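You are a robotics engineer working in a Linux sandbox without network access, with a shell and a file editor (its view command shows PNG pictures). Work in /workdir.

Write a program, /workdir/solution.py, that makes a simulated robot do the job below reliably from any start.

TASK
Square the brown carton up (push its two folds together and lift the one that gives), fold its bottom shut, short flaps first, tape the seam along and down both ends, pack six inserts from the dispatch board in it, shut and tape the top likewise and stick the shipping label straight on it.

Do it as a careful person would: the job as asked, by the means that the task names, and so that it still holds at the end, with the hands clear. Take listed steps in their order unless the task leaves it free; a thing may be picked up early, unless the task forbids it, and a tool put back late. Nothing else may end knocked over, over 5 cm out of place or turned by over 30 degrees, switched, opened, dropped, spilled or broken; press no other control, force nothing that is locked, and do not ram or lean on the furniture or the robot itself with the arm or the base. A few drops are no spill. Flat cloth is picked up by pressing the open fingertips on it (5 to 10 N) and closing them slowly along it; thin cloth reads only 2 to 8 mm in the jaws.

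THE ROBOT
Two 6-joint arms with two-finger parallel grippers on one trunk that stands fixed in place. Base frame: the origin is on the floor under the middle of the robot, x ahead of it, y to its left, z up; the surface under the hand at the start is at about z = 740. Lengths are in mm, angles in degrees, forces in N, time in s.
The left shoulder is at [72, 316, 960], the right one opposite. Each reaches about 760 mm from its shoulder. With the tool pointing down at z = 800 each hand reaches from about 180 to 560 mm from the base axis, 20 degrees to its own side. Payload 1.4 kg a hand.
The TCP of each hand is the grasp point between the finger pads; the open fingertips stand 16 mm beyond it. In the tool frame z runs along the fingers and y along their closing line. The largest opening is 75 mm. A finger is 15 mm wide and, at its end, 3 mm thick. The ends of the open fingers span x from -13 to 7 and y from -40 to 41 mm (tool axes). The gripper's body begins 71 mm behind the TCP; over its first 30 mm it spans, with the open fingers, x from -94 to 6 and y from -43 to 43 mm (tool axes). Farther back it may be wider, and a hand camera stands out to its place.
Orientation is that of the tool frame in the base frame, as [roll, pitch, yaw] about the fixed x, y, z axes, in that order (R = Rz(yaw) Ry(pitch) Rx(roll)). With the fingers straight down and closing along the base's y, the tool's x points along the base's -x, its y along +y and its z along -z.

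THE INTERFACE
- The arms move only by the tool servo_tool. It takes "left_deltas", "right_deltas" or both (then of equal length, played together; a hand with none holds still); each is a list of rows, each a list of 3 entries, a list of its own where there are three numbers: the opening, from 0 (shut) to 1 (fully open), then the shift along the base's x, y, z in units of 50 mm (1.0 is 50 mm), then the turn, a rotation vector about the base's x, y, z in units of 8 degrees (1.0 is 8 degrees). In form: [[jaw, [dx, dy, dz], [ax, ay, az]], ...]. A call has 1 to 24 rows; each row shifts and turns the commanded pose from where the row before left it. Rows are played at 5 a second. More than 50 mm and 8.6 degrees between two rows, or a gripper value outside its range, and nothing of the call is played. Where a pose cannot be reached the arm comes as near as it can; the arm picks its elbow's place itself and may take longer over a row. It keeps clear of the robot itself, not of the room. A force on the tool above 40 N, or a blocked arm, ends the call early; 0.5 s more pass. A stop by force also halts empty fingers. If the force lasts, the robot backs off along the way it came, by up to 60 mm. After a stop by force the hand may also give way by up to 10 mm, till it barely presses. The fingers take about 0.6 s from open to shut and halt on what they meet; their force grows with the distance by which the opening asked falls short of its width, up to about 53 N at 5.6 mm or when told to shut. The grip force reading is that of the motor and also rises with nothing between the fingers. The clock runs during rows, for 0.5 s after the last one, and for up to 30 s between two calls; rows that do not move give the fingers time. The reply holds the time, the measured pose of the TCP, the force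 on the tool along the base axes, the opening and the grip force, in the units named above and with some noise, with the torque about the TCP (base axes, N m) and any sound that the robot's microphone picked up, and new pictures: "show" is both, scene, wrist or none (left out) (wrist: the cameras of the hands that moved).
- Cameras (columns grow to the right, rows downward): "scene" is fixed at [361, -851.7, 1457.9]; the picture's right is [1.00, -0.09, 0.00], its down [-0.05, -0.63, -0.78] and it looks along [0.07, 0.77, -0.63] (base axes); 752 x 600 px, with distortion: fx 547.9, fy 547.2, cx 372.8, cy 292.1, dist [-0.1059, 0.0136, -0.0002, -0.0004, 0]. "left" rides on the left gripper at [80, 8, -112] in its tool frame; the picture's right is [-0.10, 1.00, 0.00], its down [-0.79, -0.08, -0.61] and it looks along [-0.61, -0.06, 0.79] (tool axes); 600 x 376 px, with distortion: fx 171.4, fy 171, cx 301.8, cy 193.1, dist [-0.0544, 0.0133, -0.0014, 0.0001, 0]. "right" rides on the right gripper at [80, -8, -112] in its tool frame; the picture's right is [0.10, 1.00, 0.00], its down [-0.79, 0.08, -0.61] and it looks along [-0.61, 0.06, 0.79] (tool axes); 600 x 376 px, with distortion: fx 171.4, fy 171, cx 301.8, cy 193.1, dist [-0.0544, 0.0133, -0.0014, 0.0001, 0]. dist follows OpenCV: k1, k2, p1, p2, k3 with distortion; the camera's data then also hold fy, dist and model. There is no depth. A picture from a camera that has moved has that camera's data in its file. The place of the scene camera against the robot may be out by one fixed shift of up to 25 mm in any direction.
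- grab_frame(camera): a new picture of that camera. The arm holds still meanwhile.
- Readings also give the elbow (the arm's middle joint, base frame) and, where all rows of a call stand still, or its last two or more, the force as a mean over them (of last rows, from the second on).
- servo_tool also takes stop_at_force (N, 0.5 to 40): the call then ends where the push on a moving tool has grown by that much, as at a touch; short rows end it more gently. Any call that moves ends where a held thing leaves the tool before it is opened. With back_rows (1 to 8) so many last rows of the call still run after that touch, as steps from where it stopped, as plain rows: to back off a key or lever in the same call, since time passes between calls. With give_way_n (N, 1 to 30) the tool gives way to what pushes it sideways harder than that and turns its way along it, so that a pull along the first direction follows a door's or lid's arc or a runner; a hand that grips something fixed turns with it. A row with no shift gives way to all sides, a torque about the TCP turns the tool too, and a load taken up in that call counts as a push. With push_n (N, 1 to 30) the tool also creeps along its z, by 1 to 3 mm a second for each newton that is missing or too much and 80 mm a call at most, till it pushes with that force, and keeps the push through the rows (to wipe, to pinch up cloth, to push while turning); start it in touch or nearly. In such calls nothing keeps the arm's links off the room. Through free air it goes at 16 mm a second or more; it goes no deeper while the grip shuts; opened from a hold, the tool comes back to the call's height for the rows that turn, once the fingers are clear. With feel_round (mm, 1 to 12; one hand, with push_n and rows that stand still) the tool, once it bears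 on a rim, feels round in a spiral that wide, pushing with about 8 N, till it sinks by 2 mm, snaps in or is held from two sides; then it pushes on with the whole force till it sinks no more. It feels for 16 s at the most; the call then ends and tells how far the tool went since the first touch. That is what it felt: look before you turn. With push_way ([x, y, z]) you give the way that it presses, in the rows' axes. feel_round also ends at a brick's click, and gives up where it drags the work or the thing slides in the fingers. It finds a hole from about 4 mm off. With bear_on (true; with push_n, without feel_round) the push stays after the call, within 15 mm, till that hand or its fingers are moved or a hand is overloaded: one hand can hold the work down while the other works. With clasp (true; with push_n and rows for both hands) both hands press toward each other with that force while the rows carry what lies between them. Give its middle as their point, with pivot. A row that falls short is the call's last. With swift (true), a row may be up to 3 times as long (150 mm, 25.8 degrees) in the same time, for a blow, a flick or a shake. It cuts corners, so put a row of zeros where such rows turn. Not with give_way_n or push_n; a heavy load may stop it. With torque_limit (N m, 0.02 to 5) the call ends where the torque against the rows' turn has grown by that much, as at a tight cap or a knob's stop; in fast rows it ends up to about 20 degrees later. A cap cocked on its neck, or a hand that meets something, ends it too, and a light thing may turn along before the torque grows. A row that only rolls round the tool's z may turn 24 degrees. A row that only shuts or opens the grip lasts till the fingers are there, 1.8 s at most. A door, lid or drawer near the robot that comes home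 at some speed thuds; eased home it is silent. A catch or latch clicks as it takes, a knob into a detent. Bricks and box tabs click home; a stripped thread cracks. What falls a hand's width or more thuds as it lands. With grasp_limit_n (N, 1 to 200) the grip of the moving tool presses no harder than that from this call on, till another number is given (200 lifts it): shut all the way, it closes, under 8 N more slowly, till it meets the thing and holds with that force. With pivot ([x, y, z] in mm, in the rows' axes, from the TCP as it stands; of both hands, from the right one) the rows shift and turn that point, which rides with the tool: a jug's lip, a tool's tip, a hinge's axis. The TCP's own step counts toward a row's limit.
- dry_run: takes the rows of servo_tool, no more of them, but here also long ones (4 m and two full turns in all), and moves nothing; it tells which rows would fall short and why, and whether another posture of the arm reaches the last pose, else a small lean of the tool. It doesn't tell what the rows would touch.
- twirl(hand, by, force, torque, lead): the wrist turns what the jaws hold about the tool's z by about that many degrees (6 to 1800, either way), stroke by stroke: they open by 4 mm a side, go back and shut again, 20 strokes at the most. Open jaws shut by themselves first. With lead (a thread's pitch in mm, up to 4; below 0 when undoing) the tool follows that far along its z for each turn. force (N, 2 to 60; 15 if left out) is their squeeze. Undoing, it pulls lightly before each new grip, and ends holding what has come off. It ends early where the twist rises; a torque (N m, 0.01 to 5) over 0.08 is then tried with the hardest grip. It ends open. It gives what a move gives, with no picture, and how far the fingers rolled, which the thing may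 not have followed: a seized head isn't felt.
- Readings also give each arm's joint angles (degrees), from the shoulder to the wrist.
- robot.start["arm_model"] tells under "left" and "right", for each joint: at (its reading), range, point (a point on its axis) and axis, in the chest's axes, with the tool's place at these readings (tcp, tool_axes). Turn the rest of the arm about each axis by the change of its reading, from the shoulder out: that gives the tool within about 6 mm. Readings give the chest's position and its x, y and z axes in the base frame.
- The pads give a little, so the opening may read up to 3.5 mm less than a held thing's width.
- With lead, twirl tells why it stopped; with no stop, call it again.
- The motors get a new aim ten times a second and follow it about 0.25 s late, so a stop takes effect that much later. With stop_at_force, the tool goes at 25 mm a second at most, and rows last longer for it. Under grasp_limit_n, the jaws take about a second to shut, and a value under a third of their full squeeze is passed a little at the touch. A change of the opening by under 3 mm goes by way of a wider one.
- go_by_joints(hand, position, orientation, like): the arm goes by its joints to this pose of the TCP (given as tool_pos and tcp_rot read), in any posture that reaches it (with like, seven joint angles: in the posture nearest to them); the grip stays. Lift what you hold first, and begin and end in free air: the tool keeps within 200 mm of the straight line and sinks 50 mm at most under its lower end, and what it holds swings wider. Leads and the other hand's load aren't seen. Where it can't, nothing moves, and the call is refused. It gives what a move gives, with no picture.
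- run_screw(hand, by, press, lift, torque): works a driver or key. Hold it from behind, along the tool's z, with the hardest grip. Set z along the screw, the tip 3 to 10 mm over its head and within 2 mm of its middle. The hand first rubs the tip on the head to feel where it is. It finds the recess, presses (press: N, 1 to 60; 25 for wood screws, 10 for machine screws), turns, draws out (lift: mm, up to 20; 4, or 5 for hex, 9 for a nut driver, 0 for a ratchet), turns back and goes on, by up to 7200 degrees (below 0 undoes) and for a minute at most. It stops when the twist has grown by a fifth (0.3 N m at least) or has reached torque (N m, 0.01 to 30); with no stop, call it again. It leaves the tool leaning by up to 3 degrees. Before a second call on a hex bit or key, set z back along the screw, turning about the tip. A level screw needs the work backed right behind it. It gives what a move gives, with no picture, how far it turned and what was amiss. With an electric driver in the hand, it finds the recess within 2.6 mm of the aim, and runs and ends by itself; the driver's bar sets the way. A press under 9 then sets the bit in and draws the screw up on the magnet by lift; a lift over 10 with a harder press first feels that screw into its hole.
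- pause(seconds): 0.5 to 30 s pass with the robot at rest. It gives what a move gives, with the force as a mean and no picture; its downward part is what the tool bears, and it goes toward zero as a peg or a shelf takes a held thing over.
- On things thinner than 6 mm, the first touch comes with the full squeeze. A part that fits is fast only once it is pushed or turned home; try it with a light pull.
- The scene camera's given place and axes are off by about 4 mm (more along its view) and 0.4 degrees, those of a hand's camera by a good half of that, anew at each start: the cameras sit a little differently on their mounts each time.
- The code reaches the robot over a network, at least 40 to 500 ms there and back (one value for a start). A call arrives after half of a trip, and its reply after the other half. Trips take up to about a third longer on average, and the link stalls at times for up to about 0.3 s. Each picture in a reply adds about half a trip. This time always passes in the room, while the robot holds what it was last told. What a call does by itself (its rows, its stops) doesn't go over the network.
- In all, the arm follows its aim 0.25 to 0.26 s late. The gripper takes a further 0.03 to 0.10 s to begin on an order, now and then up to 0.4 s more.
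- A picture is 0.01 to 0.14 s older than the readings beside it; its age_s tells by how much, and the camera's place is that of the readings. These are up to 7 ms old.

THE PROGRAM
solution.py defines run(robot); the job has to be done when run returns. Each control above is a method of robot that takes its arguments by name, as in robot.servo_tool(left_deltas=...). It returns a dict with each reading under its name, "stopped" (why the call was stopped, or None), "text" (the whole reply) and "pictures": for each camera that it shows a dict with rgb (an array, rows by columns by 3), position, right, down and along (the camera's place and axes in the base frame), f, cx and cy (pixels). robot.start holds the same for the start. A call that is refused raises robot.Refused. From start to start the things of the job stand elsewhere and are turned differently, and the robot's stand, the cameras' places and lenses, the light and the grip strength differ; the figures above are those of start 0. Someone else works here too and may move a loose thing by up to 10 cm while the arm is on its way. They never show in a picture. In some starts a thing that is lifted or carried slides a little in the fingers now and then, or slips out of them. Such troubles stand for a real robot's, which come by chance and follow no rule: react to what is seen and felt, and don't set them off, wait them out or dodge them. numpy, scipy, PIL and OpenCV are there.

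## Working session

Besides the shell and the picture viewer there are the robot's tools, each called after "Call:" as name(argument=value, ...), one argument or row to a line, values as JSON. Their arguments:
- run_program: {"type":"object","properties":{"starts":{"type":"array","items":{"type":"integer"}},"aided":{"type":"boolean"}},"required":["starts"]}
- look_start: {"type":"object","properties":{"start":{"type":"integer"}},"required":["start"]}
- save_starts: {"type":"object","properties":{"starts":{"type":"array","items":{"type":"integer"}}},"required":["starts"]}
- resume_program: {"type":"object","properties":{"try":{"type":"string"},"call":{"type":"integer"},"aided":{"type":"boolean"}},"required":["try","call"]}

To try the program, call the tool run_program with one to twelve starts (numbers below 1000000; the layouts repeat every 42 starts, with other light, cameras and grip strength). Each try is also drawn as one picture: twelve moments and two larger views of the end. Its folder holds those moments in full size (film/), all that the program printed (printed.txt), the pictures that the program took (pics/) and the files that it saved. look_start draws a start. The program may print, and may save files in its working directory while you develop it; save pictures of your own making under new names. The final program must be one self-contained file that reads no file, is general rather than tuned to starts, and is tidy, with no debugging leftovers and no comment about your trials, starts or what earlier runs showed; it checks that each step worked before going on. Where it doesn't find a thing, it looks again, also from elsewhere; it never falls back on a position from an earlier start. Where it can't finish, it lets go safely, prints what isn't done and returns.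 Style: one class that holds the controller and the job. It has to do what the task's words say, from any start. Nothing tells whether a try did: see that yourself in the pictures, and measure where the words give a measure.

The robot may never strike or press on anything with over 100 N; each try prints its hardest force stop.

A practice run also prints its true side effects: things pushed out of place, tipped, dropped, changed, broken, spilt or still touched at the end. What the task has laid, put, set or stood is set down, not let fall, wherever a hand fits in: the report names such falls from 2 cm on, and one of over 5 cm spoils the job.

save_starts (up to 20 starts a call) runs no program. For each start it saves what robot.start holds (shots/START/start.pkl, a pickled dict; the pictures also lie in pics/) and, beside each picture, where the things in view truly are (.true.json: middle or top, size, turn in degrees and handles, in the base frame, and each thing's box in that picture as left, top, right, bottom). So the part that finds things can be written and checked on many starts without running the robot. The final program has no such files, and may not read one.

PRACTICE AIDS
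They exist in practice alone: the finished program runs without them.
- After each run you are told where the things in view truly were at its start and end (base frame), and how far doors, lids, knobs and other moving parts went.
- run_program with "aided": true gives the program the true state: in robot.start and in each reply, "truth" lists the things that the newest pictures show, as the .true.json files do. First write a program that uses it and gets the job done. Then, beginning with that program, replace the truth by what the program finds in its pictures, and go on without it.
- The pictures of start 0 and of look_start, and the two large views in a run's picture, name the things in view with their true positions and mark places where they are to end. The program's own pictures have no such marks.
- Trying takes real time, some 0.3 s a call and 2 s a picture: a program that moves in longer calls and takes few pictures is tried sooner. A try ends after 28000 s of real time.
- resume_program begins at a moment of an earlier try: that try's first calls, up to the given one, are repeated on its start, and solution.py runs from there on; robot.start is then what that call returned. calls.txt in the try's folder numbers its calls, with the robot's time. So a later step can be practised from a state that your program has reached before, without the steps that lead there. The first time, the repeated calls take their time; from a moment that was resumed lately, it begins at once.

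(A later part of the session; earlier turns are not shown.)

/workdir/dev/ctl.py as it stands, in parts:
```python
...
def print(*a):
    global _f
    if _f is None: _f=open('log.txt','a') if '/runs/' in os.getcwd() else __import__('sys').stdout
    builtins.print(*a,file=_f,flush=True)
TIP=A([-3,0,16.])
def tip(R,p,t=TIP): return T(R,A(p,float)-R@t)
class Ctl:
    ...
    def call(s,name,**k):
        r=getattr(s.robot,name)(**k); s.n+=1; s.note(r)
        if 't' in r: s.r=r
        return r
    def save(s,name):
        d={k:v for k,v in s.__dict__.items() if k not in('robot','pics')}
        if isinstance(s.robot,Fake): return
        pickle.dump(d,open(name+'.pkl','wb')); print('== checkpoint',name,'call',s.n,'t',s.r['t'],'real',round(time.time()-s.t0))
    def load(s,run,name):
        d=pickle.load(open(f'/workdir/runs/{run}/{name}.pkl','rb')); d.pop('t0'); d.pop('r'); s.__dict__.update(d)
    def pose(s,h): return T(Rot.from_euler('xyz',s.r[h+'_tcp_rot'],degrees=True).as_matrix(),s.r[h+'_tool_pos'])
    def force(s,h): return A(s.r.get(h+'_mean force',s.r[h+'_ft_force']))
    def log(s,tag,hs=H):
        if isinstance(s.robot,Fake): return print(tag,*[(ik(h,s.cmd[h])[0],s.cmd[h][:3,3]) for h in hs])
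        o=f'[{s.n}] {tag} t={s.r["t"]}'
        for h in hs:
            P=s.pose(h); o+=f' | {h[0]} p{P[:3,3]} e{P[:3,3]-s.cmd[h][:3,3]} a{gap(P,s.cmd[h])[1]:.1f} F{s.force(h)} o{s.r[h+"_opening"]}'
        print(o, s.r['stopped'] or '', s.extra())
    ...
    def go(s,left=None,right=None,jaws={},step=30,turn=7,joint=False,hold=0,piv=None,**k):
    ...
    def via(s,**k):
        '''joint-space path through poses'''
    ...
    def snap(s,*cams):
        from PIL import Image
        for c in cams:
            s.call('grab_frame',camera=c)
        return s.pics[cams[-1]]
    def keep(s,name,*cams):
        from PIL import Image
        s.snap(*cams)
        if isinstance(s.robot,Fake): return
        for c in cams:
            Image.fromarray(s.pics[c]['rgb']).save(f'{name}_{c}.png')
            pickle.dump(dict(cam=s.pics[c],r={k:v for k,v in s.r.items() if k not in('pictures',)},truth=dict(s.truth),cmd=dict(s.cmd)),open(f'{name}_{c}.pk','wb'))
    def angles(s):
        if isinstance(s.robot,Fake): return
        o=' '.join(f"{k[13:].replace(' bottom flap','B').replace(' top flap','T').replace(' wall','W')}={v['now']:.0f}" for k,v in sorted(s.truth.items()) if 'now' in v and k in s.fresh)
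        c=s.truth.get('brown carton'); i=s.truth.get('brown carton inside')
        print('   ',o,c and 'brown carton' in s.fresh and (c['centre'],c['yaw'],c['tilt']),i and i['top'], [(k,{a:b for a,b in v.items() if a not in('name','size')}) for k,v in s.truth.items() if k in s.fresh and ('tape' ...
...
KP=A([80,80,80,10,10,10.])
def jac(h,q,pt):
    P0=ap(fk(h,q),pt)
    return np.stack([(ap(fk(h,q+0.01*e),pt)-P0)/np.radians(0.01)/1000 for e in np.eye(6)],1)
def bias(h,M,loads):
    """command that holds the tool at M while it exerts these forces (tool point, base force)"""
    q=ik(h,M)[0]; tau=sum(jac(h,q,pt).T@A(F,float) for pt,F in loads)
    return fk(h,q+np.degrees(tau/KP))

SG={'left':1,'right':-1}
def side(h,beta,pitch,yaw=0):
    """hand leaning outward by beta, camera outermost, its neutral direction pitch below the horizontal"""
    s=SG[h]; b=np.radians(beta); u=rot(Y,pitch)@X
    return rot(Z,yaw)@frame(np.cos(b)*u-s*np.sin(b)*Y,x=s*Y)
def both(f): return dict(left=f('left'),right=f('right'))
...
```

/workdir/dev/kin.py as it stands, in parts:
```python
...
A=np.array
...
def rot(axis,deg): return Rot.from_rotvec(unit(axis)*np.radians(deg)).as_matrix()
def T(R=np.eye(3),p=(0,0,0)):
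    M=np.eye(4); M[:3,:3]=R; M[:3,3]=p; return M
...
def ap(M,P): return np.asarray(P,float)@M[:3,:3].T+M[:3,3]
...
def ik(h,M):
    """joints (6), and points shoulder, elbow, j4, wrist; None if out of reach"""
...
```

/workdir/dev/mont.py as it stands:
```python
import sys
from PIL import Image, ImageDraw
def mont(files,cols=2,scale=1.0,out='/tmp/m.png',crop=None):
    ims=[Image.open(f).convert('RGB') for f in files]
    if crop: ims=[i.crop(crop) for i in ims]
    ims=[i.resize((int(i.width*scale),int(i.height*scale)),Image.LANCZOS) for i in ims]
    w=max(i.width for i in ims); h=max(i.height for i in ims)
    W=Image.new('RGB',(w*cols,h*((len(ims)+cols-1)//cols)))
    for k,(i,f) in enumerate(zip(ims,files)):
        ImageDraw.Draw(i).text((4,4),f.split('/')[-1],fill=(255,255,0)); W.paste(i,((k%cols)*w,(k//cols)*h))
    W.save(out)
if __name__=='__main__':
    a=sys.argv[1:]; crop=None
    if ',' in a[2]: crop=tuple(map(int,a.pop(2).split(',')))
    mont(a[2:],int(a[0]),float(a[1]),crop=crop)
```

View /tmp/m.png

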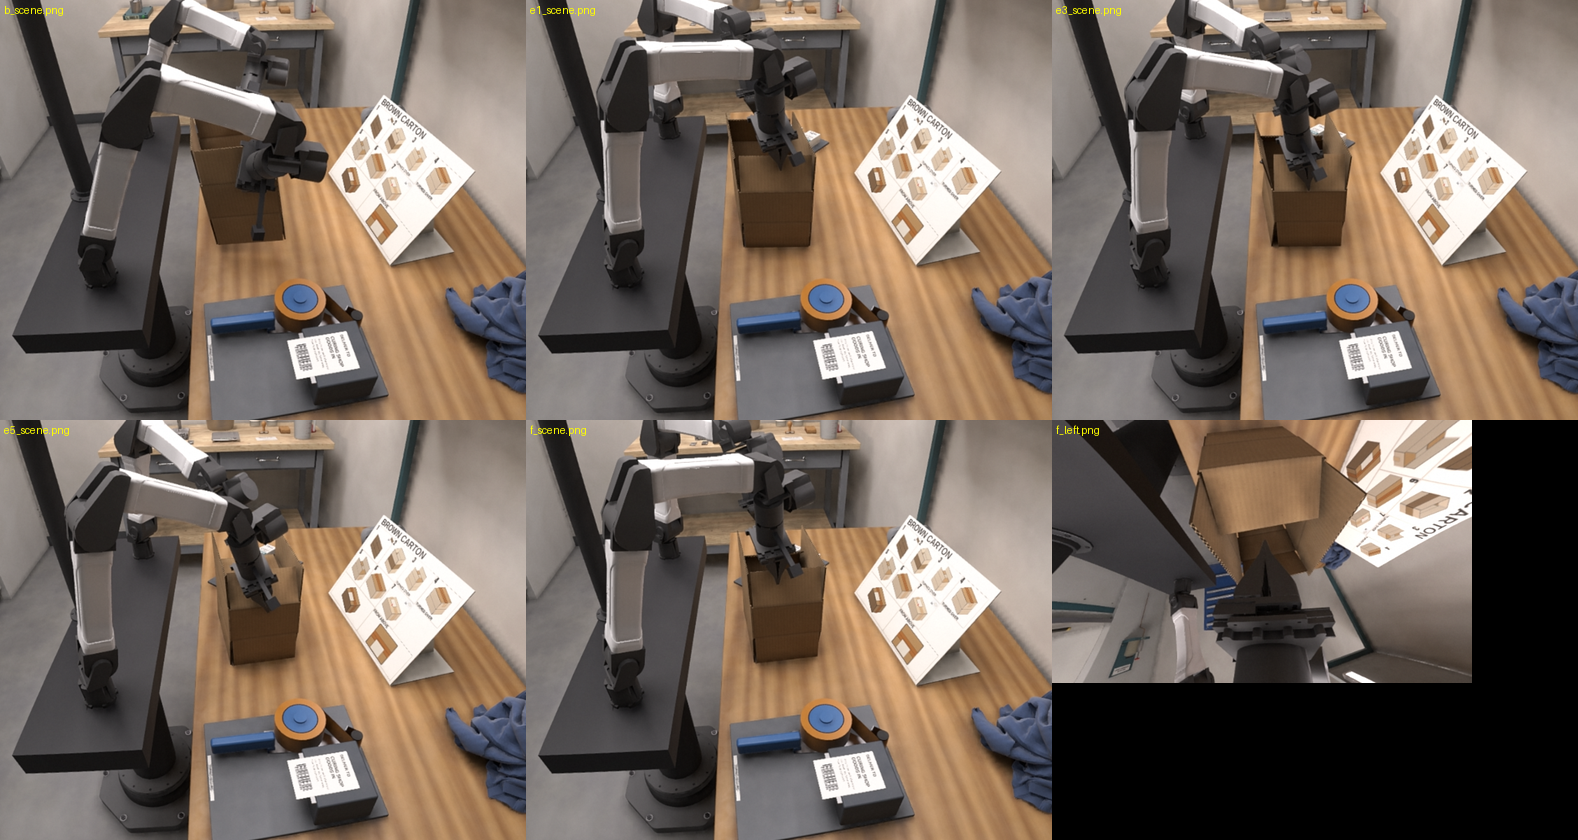

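```bash
cd /workdir; grep -n -A1 -E "rel|over|nest" runs/007_start0/printed.txt runs/007_start0/log.txt 2>/dev/null | cut -c1-230 | tail -50
cat > solution.py <<'E'
import sys; sys.path.insert(0,'/workdir/dev')
from ctl import *
EDGE=A([-13,0,16.])
def clasp(h,cen,yaw,pitch,out,F=0,beta=62):
    Yc=rot(Z,yaw)@Y*SG[h]
    M=tip(side(h,beta,pitch,yaw),A(cen,float)+Yc*(122+out),EDGE)
    return bias(h,M,[(TIP,-Yc*F+Z*(0.7 if F else 0))])
def run(robot):
    c=Ctl(robot); c.load('007_start0','rel160')
    c.snap('scene'); c.angles(); c.call('pause',seconds=30); c.snap('scene'); c.angles()
    cen=A([436-30,-24,835.]); yaw=-2; p0=34; F=4
    c.go(**both(lambda h:clasp(h,cen+[0,0,110],yaw,p0,50)),joint=True,jaws=dict(left=0,right=0))
    c.go(**both(lambda h:clasp(h,cen,yaw,p0,25)),hold=1); c.log('beside')
    c.go(**both(lambda h:clasp(h,cen,yaw,p0,0,F)),step=6,hold=2); c.log('clasped'); c.snap('scene'); c.angles()
    for x,z,p in [(0,50,0),(-5,110,20),(-15,145,50),(-25,145,76),(-25,125,82)]:
        c.go(**both(lambda h:clasp(h,cen+[x,0,z],yaw,p0+p,0,F)),step=12,turn=4); c.log('turn'); c.snap('scene'); c.angles()
    c.go(**both(lambda h:[clasp(h,[395,-24,915],yaw,115,0,F),clasp(h,[405,-24,895],yaw,115,0,F)]),step=8,hold=1); c.log('down'); c.snap('scene'); c.angles()
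    c.go(**both(lambda h:clasp(h,[405,-24,905],yaw,110,30)),step=8,hold=1); c.log('released'); c.keep('c','scene'); c.angles()
    c.call('pause',seconds=20); c.snap('scene'); c.angles()
    c.save('stood')
E
dev/fake | grep -i unreach
```

```text
runs/007_start0/printed.txt:3:[47] nest t=53.1 | l p[425.6  40.7 750.4] e[ 3.6  4.6 -0.8] a3.4 F[0.8 0.2 0.9] o0.0 | r p[ 409.  -193.2  931.9] e[ 0.  -6.5  6.5] a3.1 F[-0.1 -1.5  1.4] o49.5  
runs/007_start0/printed.txt-4-    backB=0 backT=0 backW=83 frontB=0 frontT=0 leftB=0 leftT=0 leftW=97 rightB=-0 rightT=-0 rightW=97 ([424.0, -100.0, 749.0], -93.0, 3) [384.0, -96.0, 838.0]
--
runs/007_start0/printed.txt:11:== checkpoint nest call 56 t 60.5 real 35
runs/007_start0/printed.txt-12-[57] press t=62.4 | l p[429.2  44.5 751.3] e[7.2 8.4 0.1] a2.9 F[1.4 2.3 0.3] o0.0 | r p[ 408.3 -116.7  892.5] e[-0.7 -9.8 12. ] a1.7 F[-0.2 -2.4  4.3] o49.5  
--
runs/007_start0/printed.txt:18:[66] released t=74.9 | l p[360.4 282.5 904.9] e[-1.6 -3.6 -6.3] a2.1 F[-0.2 -0.8 -2.6] o0.0 | r p[ 407.8 -256.8  948.2] e[-1.2  1.7 -1.3] a0.8 F[-4.   1.3 -2.1] o49.5  
runs/007_start0/printed.txt-19-    backB=0 backT=0 backW=92 frontB=0 frontT=1 leftB=0 leftT=0 leftW=128 rightB=-0 rightT=-0 rightW=88 ([428.0, -82.0, 742.0], -95.0, 0) [383.0, -78.0, 828.0]
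runs/007_start0/printed.txt:20:== checkpoint rel130 call 68 t 74.9 real 66
runs/007_start0/printed.txt-21-[70] arc145 t=83.3 | l p[360.7 282.9 905.4] e[-1.3 -3.2 -5.8] a1.9 F[ 0.3  0.3 -2. ] o0.0 | r p[419.2 -47.5 870. ] e[10.2 -0.1 37. ] a4.5 F[-2.2 -5.5 11.6] o49.2  
--
runs/007_start0/printed.txt:23:[73] released t=88.5 | l p[360.9 283.  906. ] e[-1.1 -3.1 -5.2] a1.8 F[ 0.3 -0.4 -1.5] o0.0 | r p[ 408.9 -253.7  948.6] e[-0.1  4.8 -0.9] a1.2 F[-2.9  1.8 -2.3] o49.5  
runs/007_start0/printed.txt-24-    backB=0 backT=0 backW=88 frontB=0 frontT=1 leftB=0 leftT=0 leftW=128 rightB=-0 rightT=-0 rightW=92 ([430.0, -52.0, 742.0], -94.0, 0) [386.0, -49.0, 828.0]
runs/007_start0/printed.txt:25:== checkpoint rel145 call 75 t 88.5 real 92
runs/007_start0/printed.txt-26-[77] arc160 t=97.9 | l p[361.2 283.3 906.5] e[-0.8 -2.8 -4.7] a1.7 F[ 1.   0.6 -1.8] o0.0 | r p[425.6 -17.1 864.3] e[16.6  9.9 70.7] a9.4 F[-4.4 -7.9 20.2] o48.6  
--
runs/007_start0/printed.txt:28:[80] released t=103.5 | l p[361.4 283.4 906.8] e[-0.6 -2.7 -4.4] a1.6 F[ 0.8  0.1 -1.7] o0.0 | r p[ 408.  -254.   948.4] e[-1.   4.5 -1.1] a0.7 F[-3.1  1.4 -1.2] o49.5  
runs/007_start0/printed.txt-29-    backB=0 backT=0 backW=45 frontB=0 frontT=1 leftB=0 leftT=0 leftW=94 rightB=-0 rightT=-0 rightW=94 ([436.0, -30.0, 742.0], -92.0, 0) [391.0, -28.0, 828.0]
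runs/007_start0/printed.txt:30:== checkpoint rel160 call 82 t 103.5 real 120
```

Call:
resume_program(
  try="007_start0",
  call=82,
  aided=true,
)

```text
start 0: the program ran to its end; ended at 183 s after 23 calls; force stops 0; side effects: none; picture: runs/014_start0/film.png
truly, at the start (base frame, mm): brown carton middle [429.0, 29.0, 742.0], turned -92.0 degrees; insert middle [388.0, 241.0, 765.0], turned 134.0 degrees; brown carton inside top [384.0, 30.0, 828.0], turned -92.0 degrees; insert middle [330.0, 299.0, 765.0], turned 136.0 degrees; insert middle [474.0, 443.0, 765.0], turned 133.0 degrees; insert middle [460.0, 313.0, 765.0], turned 135.0 degrees; insert middle [402.0, 371.0, 765.0], turned 137.0 degrees; insert middle [532.0, 386.0, 765.0], turned 136.0 degrees; shipping label middle [485.0, -489.0, 823.0], turned -86.0 degrees; brown carton front bottom flap middle [335.0, 32.0, 742.0], turned to 0.0 degrees (shut 90.0, open 0.0); brown carton left bottom flap middle [340.0, 67.0, 749.0], turned to 0.0 degrees (shut 90.0, open 0.0); brown carton back bottom flap middle [330.0, -138.0, 752.0], turned to 0.0 degrees (shut 90.0, open 0.0); brown carton right bottom flap middle [333.0, -173.0, 745.0], turned to -0.0 degrees (shut 90.0, open 0.0); brown carton left wall middle [430.0, 64.0, 749.0], turned to 2.0 degrees (shut 90.0, open 0.0); brown carton back wall middle [424.0, -141.0, 752.0], turned to 178.0 degrees (shut 90.0, open 0.0); brown carton right wall middle [423.0, -176.0, 745.0], turned to 2.0 degrees (shut 90.0, open 0.0)
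truly, at the end (base frame, mm): brown carton middle [292.0, -24.0, 876.0], turned -88.0 degrees; insert middle [388.0, 241.0, 765.0], turned 134.0 degrees; brown carton inside top [379.0, -20.0, 921.0], turned -88.0 degrees; insert middle [330.0, 299.0, 765.0], turned 136.0 degrees; insert middle [474.0, 443.0, 765.0], turned 133.0 degrees; insert middle [460.0, 313.0, 765.0], turned 135.0 degrees; insert middle [402.0, 371.0, 765.0], turned 137.0 degrees; insert middle [532.0, 386.0, 765.0], turned 136.0 degrees; shipping label middle [485.0, -489.0, 823.0], turned -86.0 degrees; brown carton right wall middle [384.0, -146.0, 876.0], turned to 87.0 degrees (shut 90.0, open 0.0); brown carton left wall middle [374.0, 98.0, 876.0], turned to 87.0 degrees (shut 90.0, open 0.0); brown carton right bottom flap middle [384.0, -146.0, 966.0], turned to -0.0 degrees (shut 90.0, open 0.0); brown carton left bottom flap middle [374.0, 98.0, 966.0], turned to 0.0 degrees (shut 90.0, open 0.0); brown carton left top flap middle [374.0, 98.0, 787.0], turned to 0.0 degrees (shut 90.0, open 0.0); brown carton right top flap middle [384.0, -146.0, 787.0], turned to -0.0 degrees (shut 90.0, open 0.0); brown carton back wall middle [466.0, -25.0, 876.0], turned to 93.0 degrees (shut 90.0, open 0.0)
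truly, parts that move: brown carton front bottom flap turns from 90 (shut) to 0 (open) degrees: 0 at the start, 0 to 0.1 on the way, 0.1 at the end; brown carton left bottom flap turns from 90 (shut) to 0 (open) degrees: 0 at the start, 0 to 0 on the way, 0 at the end; brown carton back bottom flap turns from 90 (shut) to 0 (open) degrees: 0 at the start, 0 to 0 on the way, 0 at the end; brown carton right bottom flap turns from 90 (shut) to 0 (open) degrees: -0 at the start, -0 to -0 on the way, -0 at the end; brown carton left wall turns from 90 (shut) to 0 (open) degrees: 2 at the start, 2 to 94 on the way, 87 at the end; brown carton back wall turns from 90 (shut) to 0 (open) degrees: 178 at the start, 86 to 178 on the way, 93 at the end; brown carton right wall turns from 90 (shut) to 0 (open) degrees: 2 at the start, 2 to 94 on the way, 87 at the end; brown carton right top flap turns from 90 (shut) to 0 (open) degrees: -0 at the start, -0 to -0 on the way, -0 at the end
```

```bash
cd /workdir; dev/lg 230
```

```text
014_start0/
    backW=86 leftB=0 leftW=94 rightB=-0 rightT=-0 rightW=94 False [391.0, -28.0, 828.0] [('blue tape gun', {'centre': [433.0, -357.0, 777.0], 'yaw': 3.0, 'tilt': 0, 'foot_top_z': [748.0, 806.0], 'handles': [[340.0, -379.0, 777.0]]
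    backW=86 leftB=0 leftW=94 rightB=-0 rightT=-0 rightW=94 False [391.0, -28.0, 828.0] [('blue tape gun', {'centre': [433.0, -357.0, 777.0], 'yaw': 3.0, 'tilt': 0, 'foot_top_z': [748.0, 806.0], 'handles': [[340.0, -379.0, 777.0]]
[87] beside t=141.9 | l p[414.7 143.1 834.7] e[-0.4  0.1  1.9] a0.4 F[0.6 0.9 2.1] o0.0 | r p[ 401.5 -192.9  834.5] e[-2.  -1.7  1.7] a0.3 F[ 1.  -2.2  2. ] o0.0  
[88] clasped t=144.5 | l p[412.6 116.5 840.8] e[ 4.3 11.2 -0.8] a2.7 F[-0.2  5.1  2.3] o0.0 | r p[ 404.9 -166.2  842.3] e[  5.8 -12.1   1.9] a2.2 F[-0.1 -5.8  2.8] o0.0  
    backB=0 backW=89 frontB=0 leftB=0 leftT=0 leftW=91 rightB=-0 rightT=-0 rightW=91 False [391.0, -28.0, 828.0] []
[90] turn t=146.7 | l p[414.8 115.8 886.9] e[ 6.7 10.5 -5. ] a2.6 F[ 1.5  3.5 -3.3] o0.0 | r p[ 406.5 -166.3  887.9] e[  7.5 -12.2  -2.8] a2.8 F[ 1.4 -5.1 -4. ] o0.0  
    backB=0 backW=94 leftB=0 leftT=0 leftW=86 rightB=-0 rightT=-0 rightW=86 ([409.0, -18.0, 779.0], -91.0, 16) [391.0, -28.0, 828.0] []
[92] turn t=149.0 | l p[411.2 115.5 938.6] e[  8.   10.1 -13.2] a4.0 F[-0.8  2.4 -1.8] o0.0 | r p[ 402.5 -167.   939.2] e[  8.2 -12.9 -11.8] a4.0 F[-0.3 -3.4 -2.5] o0.0  
    backW=96 leftB=0 leftT=0 leftW=84 rightB=-0 rightT=-0 rightW=84 ([344.0, -15.0, 841.0], -90.0, 47) [377.0, -14.0, 933.0] []
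[94] turn t=151.7 | l p[397.8 116.5 976.3] e[ 4.7 10.7 -9.5] a4.7 F[-4.2  1.5 -2.1] o0.0 | r p[ 389.3 -167.1  975.8] e[  4.9 -12.8  -9.5] a5.3 F[-3.1 -2.  -1.8] o0.0  
    backW=96 leftB=0 leftT=0 leftW=84 rightB=-0 rightT=-0 rightW=84 ([307.0, -18.0, 894.0], -89.0, 62) [363.0, -13.0, 974.0] []
[96] turn t=154.4 | l p[380.4 117.6 976. ] e[-2.8 11.3 -9.3] a4.5 F[-5.3  2.4 -2.2] o0.0 | r p[ 372.4 -165.3  976.3] e[ -2.3 -10.6  -8.6] a4.2 F[-4.5 -1.2 -1.2] o0.0  
    backW=97 leftB=0 leftT=0 leftW=83 rightB=-0 rightT=-0 rightW=83 ([291.0, -19.0, 891.0], -87.0, 64) [350.0, -12.0, 969.0] []
[98] turn t=155.9 | l p[378.7 117.8 956. ] e[-4.6 11.5 -9.3] a4.4 F[-4.9  0.7 -1.6] o0.0 | r p[ 371.6 -165.5  956.2] e[ -3.3 -10.7  -8.6] a4.2 F[-4.7 -1.6 -1.9] o0.0  
    backW=97 leftB=0 leftT=0 leftW=83 rightB=-0 rightT=-0 rightW=83 ([289.0, -20.0, 872.0], -87.0, 65) [349.0, -12.0, 948.0] []
[100] down t=159.1 | l p[403.5 116.1 909.3] e[-4.  10.7  8.8] a2.4 F[-3.7  2.6  3.3] o0.0 | r p[ 395.5 -165.8  905.9] e[ -3.5 -11.8   5.9] a2.5 F[-4.2 -3.7  4.7] o0.0  
    backW=93 leftB=0 leftT=0 leftW=87 rightB=-0 rightT=-0 rightW=87 ([291.0, -24.0, 876.0], -88.0, 90) [378.0, -20.0, 921.0] []
[102] released t=161.6 | l p[413.6 144.3 902.4] e[ 3.9 -3.9  1.1] a0.9 F[ 1.9 -0.4 -0.6] o0.0 | r p[ 401.8 -191.6  902.4] e[4.2 4.5 1.1] a0.9 F[1.6 0.4 0.1] o0.0  
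    backW=93 leftB=0 leftT=0 leftW=87 rightB=-0 rightT=-0 rightW=87 ([292.0, -24.0, 876.0], -88.0, 90) [379.0, -20.0, 921.0] []
    backW=93 leftB=0 leftT=0 leftW=87 rightB=-0 rightT=-0 rightW=87 ([292.0, -24.0, 876.0], -88.0, 90) [379.0, -20.0, 921.0] []
== checkpoint stood call 105 t 182.9 real 107
```

```bash
cd /workdir; cat >> dev/ctl.py <<'E'
EDGE=A([-13,0,16.])
def track(c,plan,ts,F0={},gain=0.7,cap=9,step=14,tag='',watch=None,pt=TIP,**k):
    """plan(h,t)->(pose, 3x3 axes of the force frame); the force needed is learnt on the way"""
    hs=k.pop('hands',H); F={h:A(F0.get(h,[0,0,0]),float) for h in hs}
    for t in ts:
        want={h:plan(h,t) for h in hs}
        ok=c.go(**{h:bias(h,M,[(pt,B@F[h])]) for h,(M,B) in want.items()},step=step,**k)
        o=f'{tag} {t}'
        for h,(M,B) in want.items():
            e=ap(M,pt)-ap(c.pose(h),pt)
            if isinstance(c.robot,Fake): e*=0
            J=jac(h,ik(h,M)[0],pt); C=J@np.diag(1/KP)@J.T*1000
            F[h]+=gain*B.T@np.linalg.solve(C+np.eye(3),e)
            F[h]*=min(1,cap/max(1e-6,np.linalg.norm(F[h])))
            o+=f' | {h[0]} err{B.T@e} F{F[h]} read{B.T@c.force(h)}'
        print(o)
        if watch: watch(t)
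        if not ok: break
    return F
E
cat > solution.py <<'E'
import sys; sys.path.insert(0,'/workdir/dev')
from ctl import *
def run(robot):
    c=Ctl(robot); c.load('014_start0','stood')
    cx,cy,yaw=379,-22,0.5; Rz=rot(Z,yaw)
    def flap(h,a,r=66,off=0):
        s=SG[h]; b=np.radians(a); u=A([0,-s*np.sin(b),np.cos(b)]); n=A([0,-s*np.cos(b),-np.sin(b)])
        p=A([0,s*122,923])+r*u-(2+off)*n
        beta=np.interp(a,[0,40,90,150],[50,40,35,15]); t=A([np.interp(a,[60,120],[-13,7]),0,16])
        return tip(side(h,beta,88,yaw),A([cx,cy,0])+Rz@p,t),Rz@np.stack([n,u,X],1)
    def w(t): c.snap('scene'); c.angles()
    c.via(**both(lambda h:[flap(h,0,66,30)[0]])); c.log('at flaps')
    F=track(c,flap,[0,10,20,30,45,60,75,90],F0=both(lambda h:[1.5,0,0]),watch=w); c.keep('a','scene')
    c.go(**both(lambda h:[flap(h,a,66,10)[0] for a in (75,50,25)])); w(0)
    for top in (120,140,155):
        c.go(**both(lambda h:[flap(h,a,66,0)[0] for a in (50,75)]))
        F=track(c,flap,[90,105]+list(range(120,top,10))+[top],F0=F); w(0); c.keep(f'b{top}','scene')
        c.go(**both(lambda h:[flap(h,a,66,10)[0] for a in (115,90,65,45)])); w(0)
    c.keep('f','scene','left')
    c.save('short')
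E
dev/fake | grep -i unreach
```

```text
(no output)
```

Call:
resume_program(
  try="014_start0",
  call=105,
  aided=true,
)

```text
start 0: the program ran to its end; ended at 231 s after 52 calls; force stops 0; side effects: none; picture: runs/015_start0/film.png
truly, at the start (base frame, mm): brown carton middle [429.0, 29.0, 742.0], turned -92.0 degrees; insert middle [388.0, 241.0, 765.0], turned 134.0 degrees; brown carton inside top [384.0, 30.0, 828.0], turned -92.0 degrees; insert middle [330.0, 299.0, 765.0], turned 136.0 degrees; insert middle [474.0, 443.0, 765.0], turned 133.0 degrees; insert middle [460.0, 313.0, 765.0], turned 135.0 degrees; insert middle [402.0, 371.0, 765.0], turned 137.0 degrees; insert middle [532.0, 386.0, 765.0], turned 136.0 degrees; shipping label middle [485.0, -489.0, 823.0], turned -86.0 degrees; brown carton front bottom flap middle [335.0, 32.0, 742.0], turned to 0.0 degrees (shut 90.0, open 0.0); brown carton left bottom flap middle [340.0, 67.0, 749.0], turned to 0.0 degrees (shut 90.0, open 0.0); brown carton back bottom flap middle [330.0, -138.0, 752.0], turned to 0.0 degrees (shut 90.0, open 0.0); brown carton right bottom flap middle [333.0, -173.0, 745.0], turned to -0.0 degrees (shut 90.0, open 0.0); brown carton left wall middle [430.0, 64.0, 749.0], turned to 2.0 degrees (shut 90.0, open 0.0); brown carton back wall middle [424.0, -141.0, 752.0], turned to 178.0 degrees (shut 90.0, open 0.0); brown carton right wall middle [423.0, -176.0, 745.0], turned to 2.0 degrees (shut 90.0, open 0.0)
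truly, at the end (base frame, mm): brown carton middle [298.0, -26.0, 876.0], turned -88.0 degrees; brown carton inside top [385.0, -23.0, 921.0], turned -88.0 degrees; insert middle [474.0, 443.0, 765.0], turned 133.0 degrees; insert middle [532.0, 386.0, 765.0], turned 136.0 degrees; shipping label middle [485.0, -489.0, 823.0], turned -86.0 degrees; brown carton right bottom flap middle [389.0, -105.0, 928.0], turned to 83.7 degrees (shut 90.0, open 0.0); brown carton left bottom flap middle [381.0, 53.0, 930.0], turned to 81.2 degrees (shut 90.0, open 0.0); brown carton right wall middle [389.0, -148.0, 876.0], turned to 88.1 degrees (shut 90.0, open 0.0); brown carton left wall middle [381.0, 96.0, 876.0], turned to 88.1 degrees (shut 90.0, open 0.0); brown carton front bottom flap middle [297.0, -26.0, 970.0], turned to -1.4 degrees (shut 90.0, open 0.0); brown carton back bottom flap middle [473.0, -25.0, 970.0], turned to -1.4 degrees (shut 90.0, open 0.0); brown carton back wall middle [472.0, -25.0, 876.0], turned to 91.9 degrees (shut 90.0, open 0.0); brown carton right top flap middle [389.0, -148.0, 787.0], turned to -0.0 degrees (shut 90.0, open 0.0); brown carton left top flap middle [381.0, 96.0, 787.0], turned to 0.0 degrees (shut 90.0, open 0.0); brown carton front top flap middle [299.0, -26.0, 783.0], turned to 1.1 degrees (shut 90.0, open 0.0); brown carton back top flap middle [471.0, -26.0, 783.0], turned to 0.8 degrees (shut 90.0, open 0.0)
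truly, parts that move: brown carton front bottom flap turns from 90 (shut) to 0 (open) degrees: 0 at the start, -1.5 to 0.1 on the way, -1.4 at the end; brown carton left bottom flap turns from 90 (shut) to 0 (open) degrees: 0 at the start, 0 to 139.7 on the way, 81.2 at the end; brown carton back bottom flap turns from 90 (shut) to 0 (open) degrees: 0 at the start, -1.6 to 0 on the way, -1.4 at the end; brown carton right bottom flap turns from 90 (shut) to 0 (open) degrees: -0 at the start, -0 to 142.9 on the way, 83.7 at the end; brown carton left wall turns from 90 (shut) to 0 (open) degrees: 2 at the start, 2 to 94 on the way, 88.1 at the end; brown carton back wall turns from 90 (shut) to 0 (open) degrees: 178 at the start, 86 to 178 on the way, 91.9 at the end; brown carton right wall turns from 90 (shut) to 0 (open) degrees: 2 at the start, 2 to 94 on the way, 88.1 at the end; brown carton right top flap turns from 90 (shut) to 0 (open) degrees: -0 at the start, -0 to -0 on the way, -0 at the end
```

```bash
cd /workdir; dev/lg 170
```

```text
015_start0/
[106] at flaps t=185.0 | l p[378.5 152.3 991.4] e[ 1.  -0.3  2.1] a1.2 F[1.5 1.2 2.2] o0.0 | r p[ 382.6 -196.4  991.8] e[2.1 0.2 2.5] a1.3 F[ 1.9 -1.4  0.6] o0.0  
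 0 | l err[-4.9 -4.1  1.2] F[ 0.9 -0.4  0.1] read[-1.4  1.8  3. ] | r err[-1.7 -0.1  0.2] F[ 1.2  0.1 -0. ] read[-2.2  2.2  4. ]
    backB=0 backW=93 frontB=0 leftB=2 leftW=87 rightB=1 rightW=87 ([292.0, -22.0, 877.0], -87.0, 90) [379.0, -18.0, 921.0] []
 10 | l err[0.8 0.6 1.5] F[ 1.1 -0.4  0.3] read[-3.1  1.9 -0.1] | r err[ 1.2  0.1 -0.3] F[ 1.4  0.  -0. ] read[-3.   0.6  3.1]
    backB=0 backW=93 frontB=0 leftB=6 leftW=87 rightB=8 rightW=87 ([292.0, -22.0, 876.0], -87.0, 90) [379.0, -18.0, 921.0] []
 20 | l err[5.4 4.2 1.7] F[ 2.1 -0.2  0.5] read[-5.4 -1.  -3.2] | r err[ 3.9 -0.1 -0.4] F[ 2.3 -0.2  0.1] read[-5.5  1.   2.9]
    backB=0 backW=93 frontB=0 leftB=13 leftW=87 rightB=15 rightW=87 ([292.0, -22.0, 876.0], -87.0, 90) [379.0, -18.0, 921.0] []
 30 | l err[7.5 4.5 1.8] F[ 3.7 -0.1  0.8] read[-4.4 -2.1 -3.1] | r err[ 4.5  0.1 -0.9] F[ 3.3 -0.4  0.1] read[-4.5  0.2 -0.4]
    backB=0 backW=93 frontB=0 leftB=20 leftW=87 rightB=25 rightW=87 ([292.0, -22.0, 876.0], -87.0, 90) [379.0, -18.0, 921.0] []
 45 | l err[4.7 4.1 2.3] F[4.8 0.2 1.1] read[-4.9 -1.9 -2.9] | r err[ 8.1  0.4 -1.4] F[ 5.2 -0.5  0.3] read[-4.7 -1.9 -1.5]
    backB=0 backW=93 frontB=0 leftB=38 leftW=87 rightB=37 rightW=87 ([292.0, -22.0, 876.0], -87.0, 90) [379.0, -18.0, 921.0] []
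 60 | l err[3.9 4.1 2. ] F[5.9 0.7 1.4] read[-5.7 -1.7 -2.7] | r err[ 9.1  0.2 -1.6] F[ 7.4 -0.3  0.5] read[-6.3 -0.3 -0.3]
    backB=-0 backW=93 frontB=-0 leftB=53 leftW=87 rightB=51 rightW=87 ([292.0, -22.0, 876.0], -87.0, 90) [379.0, -18.0, 921.0] []
 75 | l err[1.6 8.6 1. ] F[6.7 1.7 1.5] read[-6.2 -2.4 -1.4] | r err[ 4.4  5.  -2.1] F[8.6 0.5 0.5] read[-8.3 -1.1  0.5]
    backB=-2 backW=93 frontB=-2 leftB=71 leftW=87 rightB=73 rightW=87 ([293.0, -22.0, 876.0], -88.0, 90) [379.0, -19.0, 921.0] []
 90 | l err[-2.2 11.2 -0.6] F[7.1 3.1 1.5] read[-5.1 -3.2  0.3] | r err[-4.5 10.1 -1.4] F[8.3 1.6 0.2] read[-5.2 -1.2  1.1]
    backB=-2 backW=92 frontB=-2 leftB=88 leftW=88 rightB=97 rightW=88 ([293.0, -23.0, 876.0], -88.0, 90) [380.0, -19.0, 921.0] []
    backB=-2 backW=92 frontB=-2 leftB=47 leftW=88 rightB=51 rightW=88 ([293.0, -23.0, 876.0], -88.0, 90) [380.0, -19.0, 921.0] []
 90 | l err[-1.9  4.5  0.7] F[7.  3.6 1.5] read[-4.4 -2.6 -0.6] | r err[-3.8  3.5  2.8] F[7.9 1.9 0.3] read[-5.  -0.5  1.5]
 105 | l err[-9.1 -1.4  2.2] F[5.6 2.8 1.4] read[-1.  -1.7 -3.2] | r err[-11.    2.4   7.6] F[6.4 1.6 0.6] read[-1.2 -0.5 -2.1]
 120 | l err[-3.9 -2.4 -5.7] F[4.7 2.  0.6] read[-0.3 -2.2 -3.1] | r err[-11.3   1.7   6.4] F[5.1 1.3 0.8] read[ 0.1 -1.1 -3.4]
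    backB=-2 backW=91 frontB=-2 leftB=114 leftW=89 rightB=125 rightW=89 ([298.0, -25.0, 876.0], -88.0, 90) [384.0, -22.0, 921.0] []
    backB=-2 backW=92 frontB=-1 leftB=62 leftW=88 rightB=67 rightW=88 ([298.0, -25.0, 876.0], -88.0, 90) [384.0, -22.0, 921.0] []
 90 | l err[1.6 1.  0.2] F[5.1 2.3 0.7] read[-3.7 -0.9  0.1] | r err[1.5 2.1 2. ] F[5.6 1.7 1.1] read[-2.4 -0.6  0.8]
 105 | l err[-6.8 -0.2  2.3] F[4.1 1.8 0.7] read[-0.3 -1.5 -4.3] | r err[-6.3  3.8  3.5] F[4.9 1.9 1.2] read[-1.7 -1.6 -1.6]
 120 | l err[-1.7 -0.8 -3.8] F[3.7 1.5 0.3] read[ 0.3 -1.9 -3.9] | r err[-7.6  2.6  4.5] F[4.2 2.  1.4] read[-2.1 -1.1 -2.9]
 130 | l err[-0.9  1.4 -3.2] F[ 3.5  1.6 -0. ] read[ 0.9 -1.1 -3.2] | r err[-3.7  2.3  1. ] F[3.9 2.2 1.4] read[-0.2 -1.6 -1.8]
 140 | l err[-1.3  1.  -0.8] F[ 3.4  1.7 -0.1] read[ 0.2 -2.3 -3.3] | r err[-1.8  1.  -1.5] F[3.6 2.3 1.2] read[-0. -1. -4.]
    backW=92 leftB=132 leftT=0 leftW=88 rightB=136 rightT=-0 rightW=88 ([298.0, -25.0, 876.0], -88.0, 90) [385.0, -22.0, 921.0] []
    backB=-1 backW=92 frontB=-1 leftB=73 leftW=88 rightB=77 rightW=88 ([299.0, -26.0, 876.0], -88.0, 90) [385.0, -23.0, 921.0] []
 90 | l err[3.8 2.2 0.8] F[4.3 2.3 0.1] read[-2.2 -0.6  1.4] | r err[ 5.9 -1.8 -1.6] F[4.7 2.5 1.3] read[-2.6 -1.5  0.5]
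 105 | l err[-6.5  1.3  4.7] F[3.5 2.1 0.3] read[ 0.  -2.1 -3.3] | r err[-2.  -0.3 -0.7] F[4.3 2.3 1.2] read[-0.3 -1.1 -1.7]
 120 | l err[-4.7 -1.2  0.6] F[2.8 1.6 0.2] read[ 0.8 -2.7 -3.3] | r err[-5.7  0.3 -1.1] F[3.4 1.9 0.9] read[ 1.2 -0.3 -3.2]
 130 | l err[-0.1 -1.5 -1.8] F[2.7 1.3 0. ] read[ 0.3 -2.8 -3.1] | r err[-1.2  0.7 -2.3] F[3.2 1.9 0.6] read[ 1.1 -0.2 -3.1]
 140 | l err[ 1.8  0.1 -2.3] F[ 2.8  1.3 -0.1] read[ 0.7 -1.4 -3. ] | r err[ 0.5  0.9 -2.3] F[3.2 2.1 0.5] read[ 0.  -1.3 -2.6]
 150 | l err[ 1.8 -0.2 -1.2] F[ 3.   1.3 -0.2] read[ 0.2 -1.6 -3. ] | r err[ 1.3  0.2 -1. ] F[3.3 2.1 0.4] read[ 0.2  0.  -3.1]
 155 | l err[ 5.3  1.  -2. ] F[ 3.5  1.6 -0.2] read[-2.  0. -0.] | r err[ 4.   1.8 -2.1] F[3.8 2.6 0.4] read[-3.2 -1.4 -0.2]
    backW=92 leftB=140 leftT=0 leftW=88 rightB=143 rightT=-0 rightW=88 ([298.0, -26.0, 876.0], -88.0, 90) [384.0, -23.0, 921.0] []
    backB=-1 backW=92 frontB=-1 leftB=81 leftW=88 rightB=84 rightW=88 ([298.0, -26.0, 876.0], -88.0, 90) [385.0, -23.0, 921.0] []
== checkpoint short call 157 t 229.7 real 139
```

```bash
cd /workdir/runs; ls 008_start0/*.png 009_start0/*.png 010_start0/*.png 004_start0/*.png 005_start0/*.png | tr '\n' ' '; cat 010_start0/solution.py
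```

```text
004_start0/film.png 005_start0/c0_right.png 005_start0/c1_left.png 005_start0/c3_left.png 005_start0/film.png 005_start0/g1_right.png 005_start0/g2_right.png 005_start0/g3_right.png 005_start0/g4_right.png 005_start0/s_right.png 005_start0/s_scene.png 008_start0/a_right.png 008_start0/b_right.png 008_start0/b_scene.png 008_start0/c_right.png 008_start0/d_right.png 008_start0/d_scene.png 008_start0/e_left.png 008_start0/e_right.png 008_start0/e_scene.png 008_start0/f_left.png 008_start0/f_right.png 008_start0/f_scene.png 008_start0/film.png 008_start0/g400_left.png 008_start0/g400_right.png 008_start0/g400_scene.png 008_start0/g440_left.png 008_start0/g440_right.png 008_start0/g440_scene.png 008_start0/g470_left.png 008_start0/g470_right.png 008_start0/g470_scene.png 008_start0/h_left.png 008_start0/h_right.png 008_start0/h_scene.png 009_start0/a_left.png 009_start0/a_right.png 009_start0/a_scene.png 009_start0/b_left.png 009_start0/b_scene.png 009_start0/c25_left.png 009_start0/c25_scene.png 009_start0/c70_left.png 009_start0/c70_scene.png 009_start0/film.png 010_start0/a_left.png 010_start0/a_scene.png 010_start0/b_scene.png 010_start0/c_left.png 010_start0/c_scene.png 010_start0/d_left.png 010_start0/d_scene.png 010_start0/e120_left.png 010_start0/e120_scene.png 010_start0/e145_left.png 010_start0/e145_scene.png 010_start0/e60_left.png 010_start0/e60_scene.png 010_start0/e95_left.png 010_start0/e95_scene.png 010_start0/f120_left.png 010_start0/f120_scene.png 010_start0/f145_left.png 010_start0/f145_scene.png 010_start0/f60_left.png 010_start0/f60_scene.png 010_start0/f95_left.png 010_start0/f95_scene.png 010_start0/film.png import sys; sys.path.insert(0,'/workdir/dev')
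from ctl import *
SG={'left':1,'right':-1}
def side(h,beta,pitch,yaw=0):
    """hand leaning outward by beta, camera outermost, its neutral direction pitch below the horizontal"""
    s=SG[h]; b=np.radians(beta); u=rot(Y,pitch)@X
    return rot(Z,yaw)@frame(np.cos(b)*u-s*np.sin(b)*Y,x=s*Y)
def clasp(h,cen,yaw,pitch,out,F=0,beta=55):
    Yc=rot(Z,yaw)@Y*SG[h]
    M=tip(side(h,beta,pitch,yaw),A(cen,float)+Yc*(120+out))
    return bias(h,M,[(TIP,-Yc*F+Z*(0.7 if F else 0))])
def both(f): return dict(left=f('left'),right=f('right'))
def run(robot):
    c=Ctl(robot); c.load('007_start0','rel160')
    cen=A([436,-24,835.]); yaw=-2
    c.go(**both(lambda h:clasp(h,cen+[0,0,90],yaw,30,50)),joint=True,jaws=dict(left=.75,right=.75))
    c.go(**both(lambda h:clasp(h,cen,yaw,30,25)),hold=1); c.log('beside'); c.keep('a','scene','left')
    c.go(**both(lambda h:clasp(h,cen,yaw,30,0,7)),step=6,hold=2); c.log('clasped'); c.snap('scene'); c.angles()
    c.go(**both(lambda h:[clasp(h,cen+[-p*0.5,0,z],yaw,30+p,0,7) for z,p in [(30,0),(70,20),(85,45),(85,90)]]),step=15,turn=4,hold=1); c.log('turned'); c.keep('b','scene'); c.angles()
    cen=A([395,-24,875.])
    c.go(**both(lambda h:clasp(h,cen+[-7,0,-12],yaw,120,0,7)),step=8,hold=1); c.log('down'); c.snap('scene'); c.angles()
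    c.go(**both(lambda h:clasp(h,cen+[-7,0,-5],yaw,120,30)),step=8,hold=1); c.log('released'); c.keep('c','scene','left'); c.angles()
    c.save('stood')
    t=c.truth['brown carton inside']; cx,cy=t['top'][:2]; yaw=(t['yaw']+180)%180-90; print(t)
    def flap(h,a,r=65,off=0):
        s=SG[h]; a=np.radians(a); y=118-r*np.sin(a)+off*np.cos(a); z=926+r*np.cos(a)+off*np.sin(a)
        return tip(side(h,32,70,yaw),A([cx,cy,0])+rot(Z,yaw)@[0,s*y,z])
    c.go(**both(lambda h:[shift(c.cmd[h],[0,30*SG[h],60]),flap(h,0,65,35)]),jaws=dict(left=0,right=0)); c.log('at flaps'); c.keep('d','scene','left'); c.angles()
    for top in [60,95,120,145]:
        c.go(**both(lambda h:[flap(h,a,60) for a in range(0,top+1,5)]),step=12,hold=1); c.log(f'fold {top}'); c.keep(f'e{top}','scene','left'); c.angles()
        c.go(**both(lambda h:[flap(h,a,60) for a in range(top,0,-15)]),step=22,hold=1); c.log(f'rel {top}'); c.keep(f'f{top}','scene','left'); c.angles()
    c.save('short')
```

```bash
cd /workdir/runs; python3 ../dev/mont.py 2 1.35 005_start0/g1_right.png 005_start0/g2_right.png 005_start0/g3_right.png 005_start0/g4_right.png 009_start0/a_left.png 009_start0/c70_left.png
```

```text
(no output)
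```

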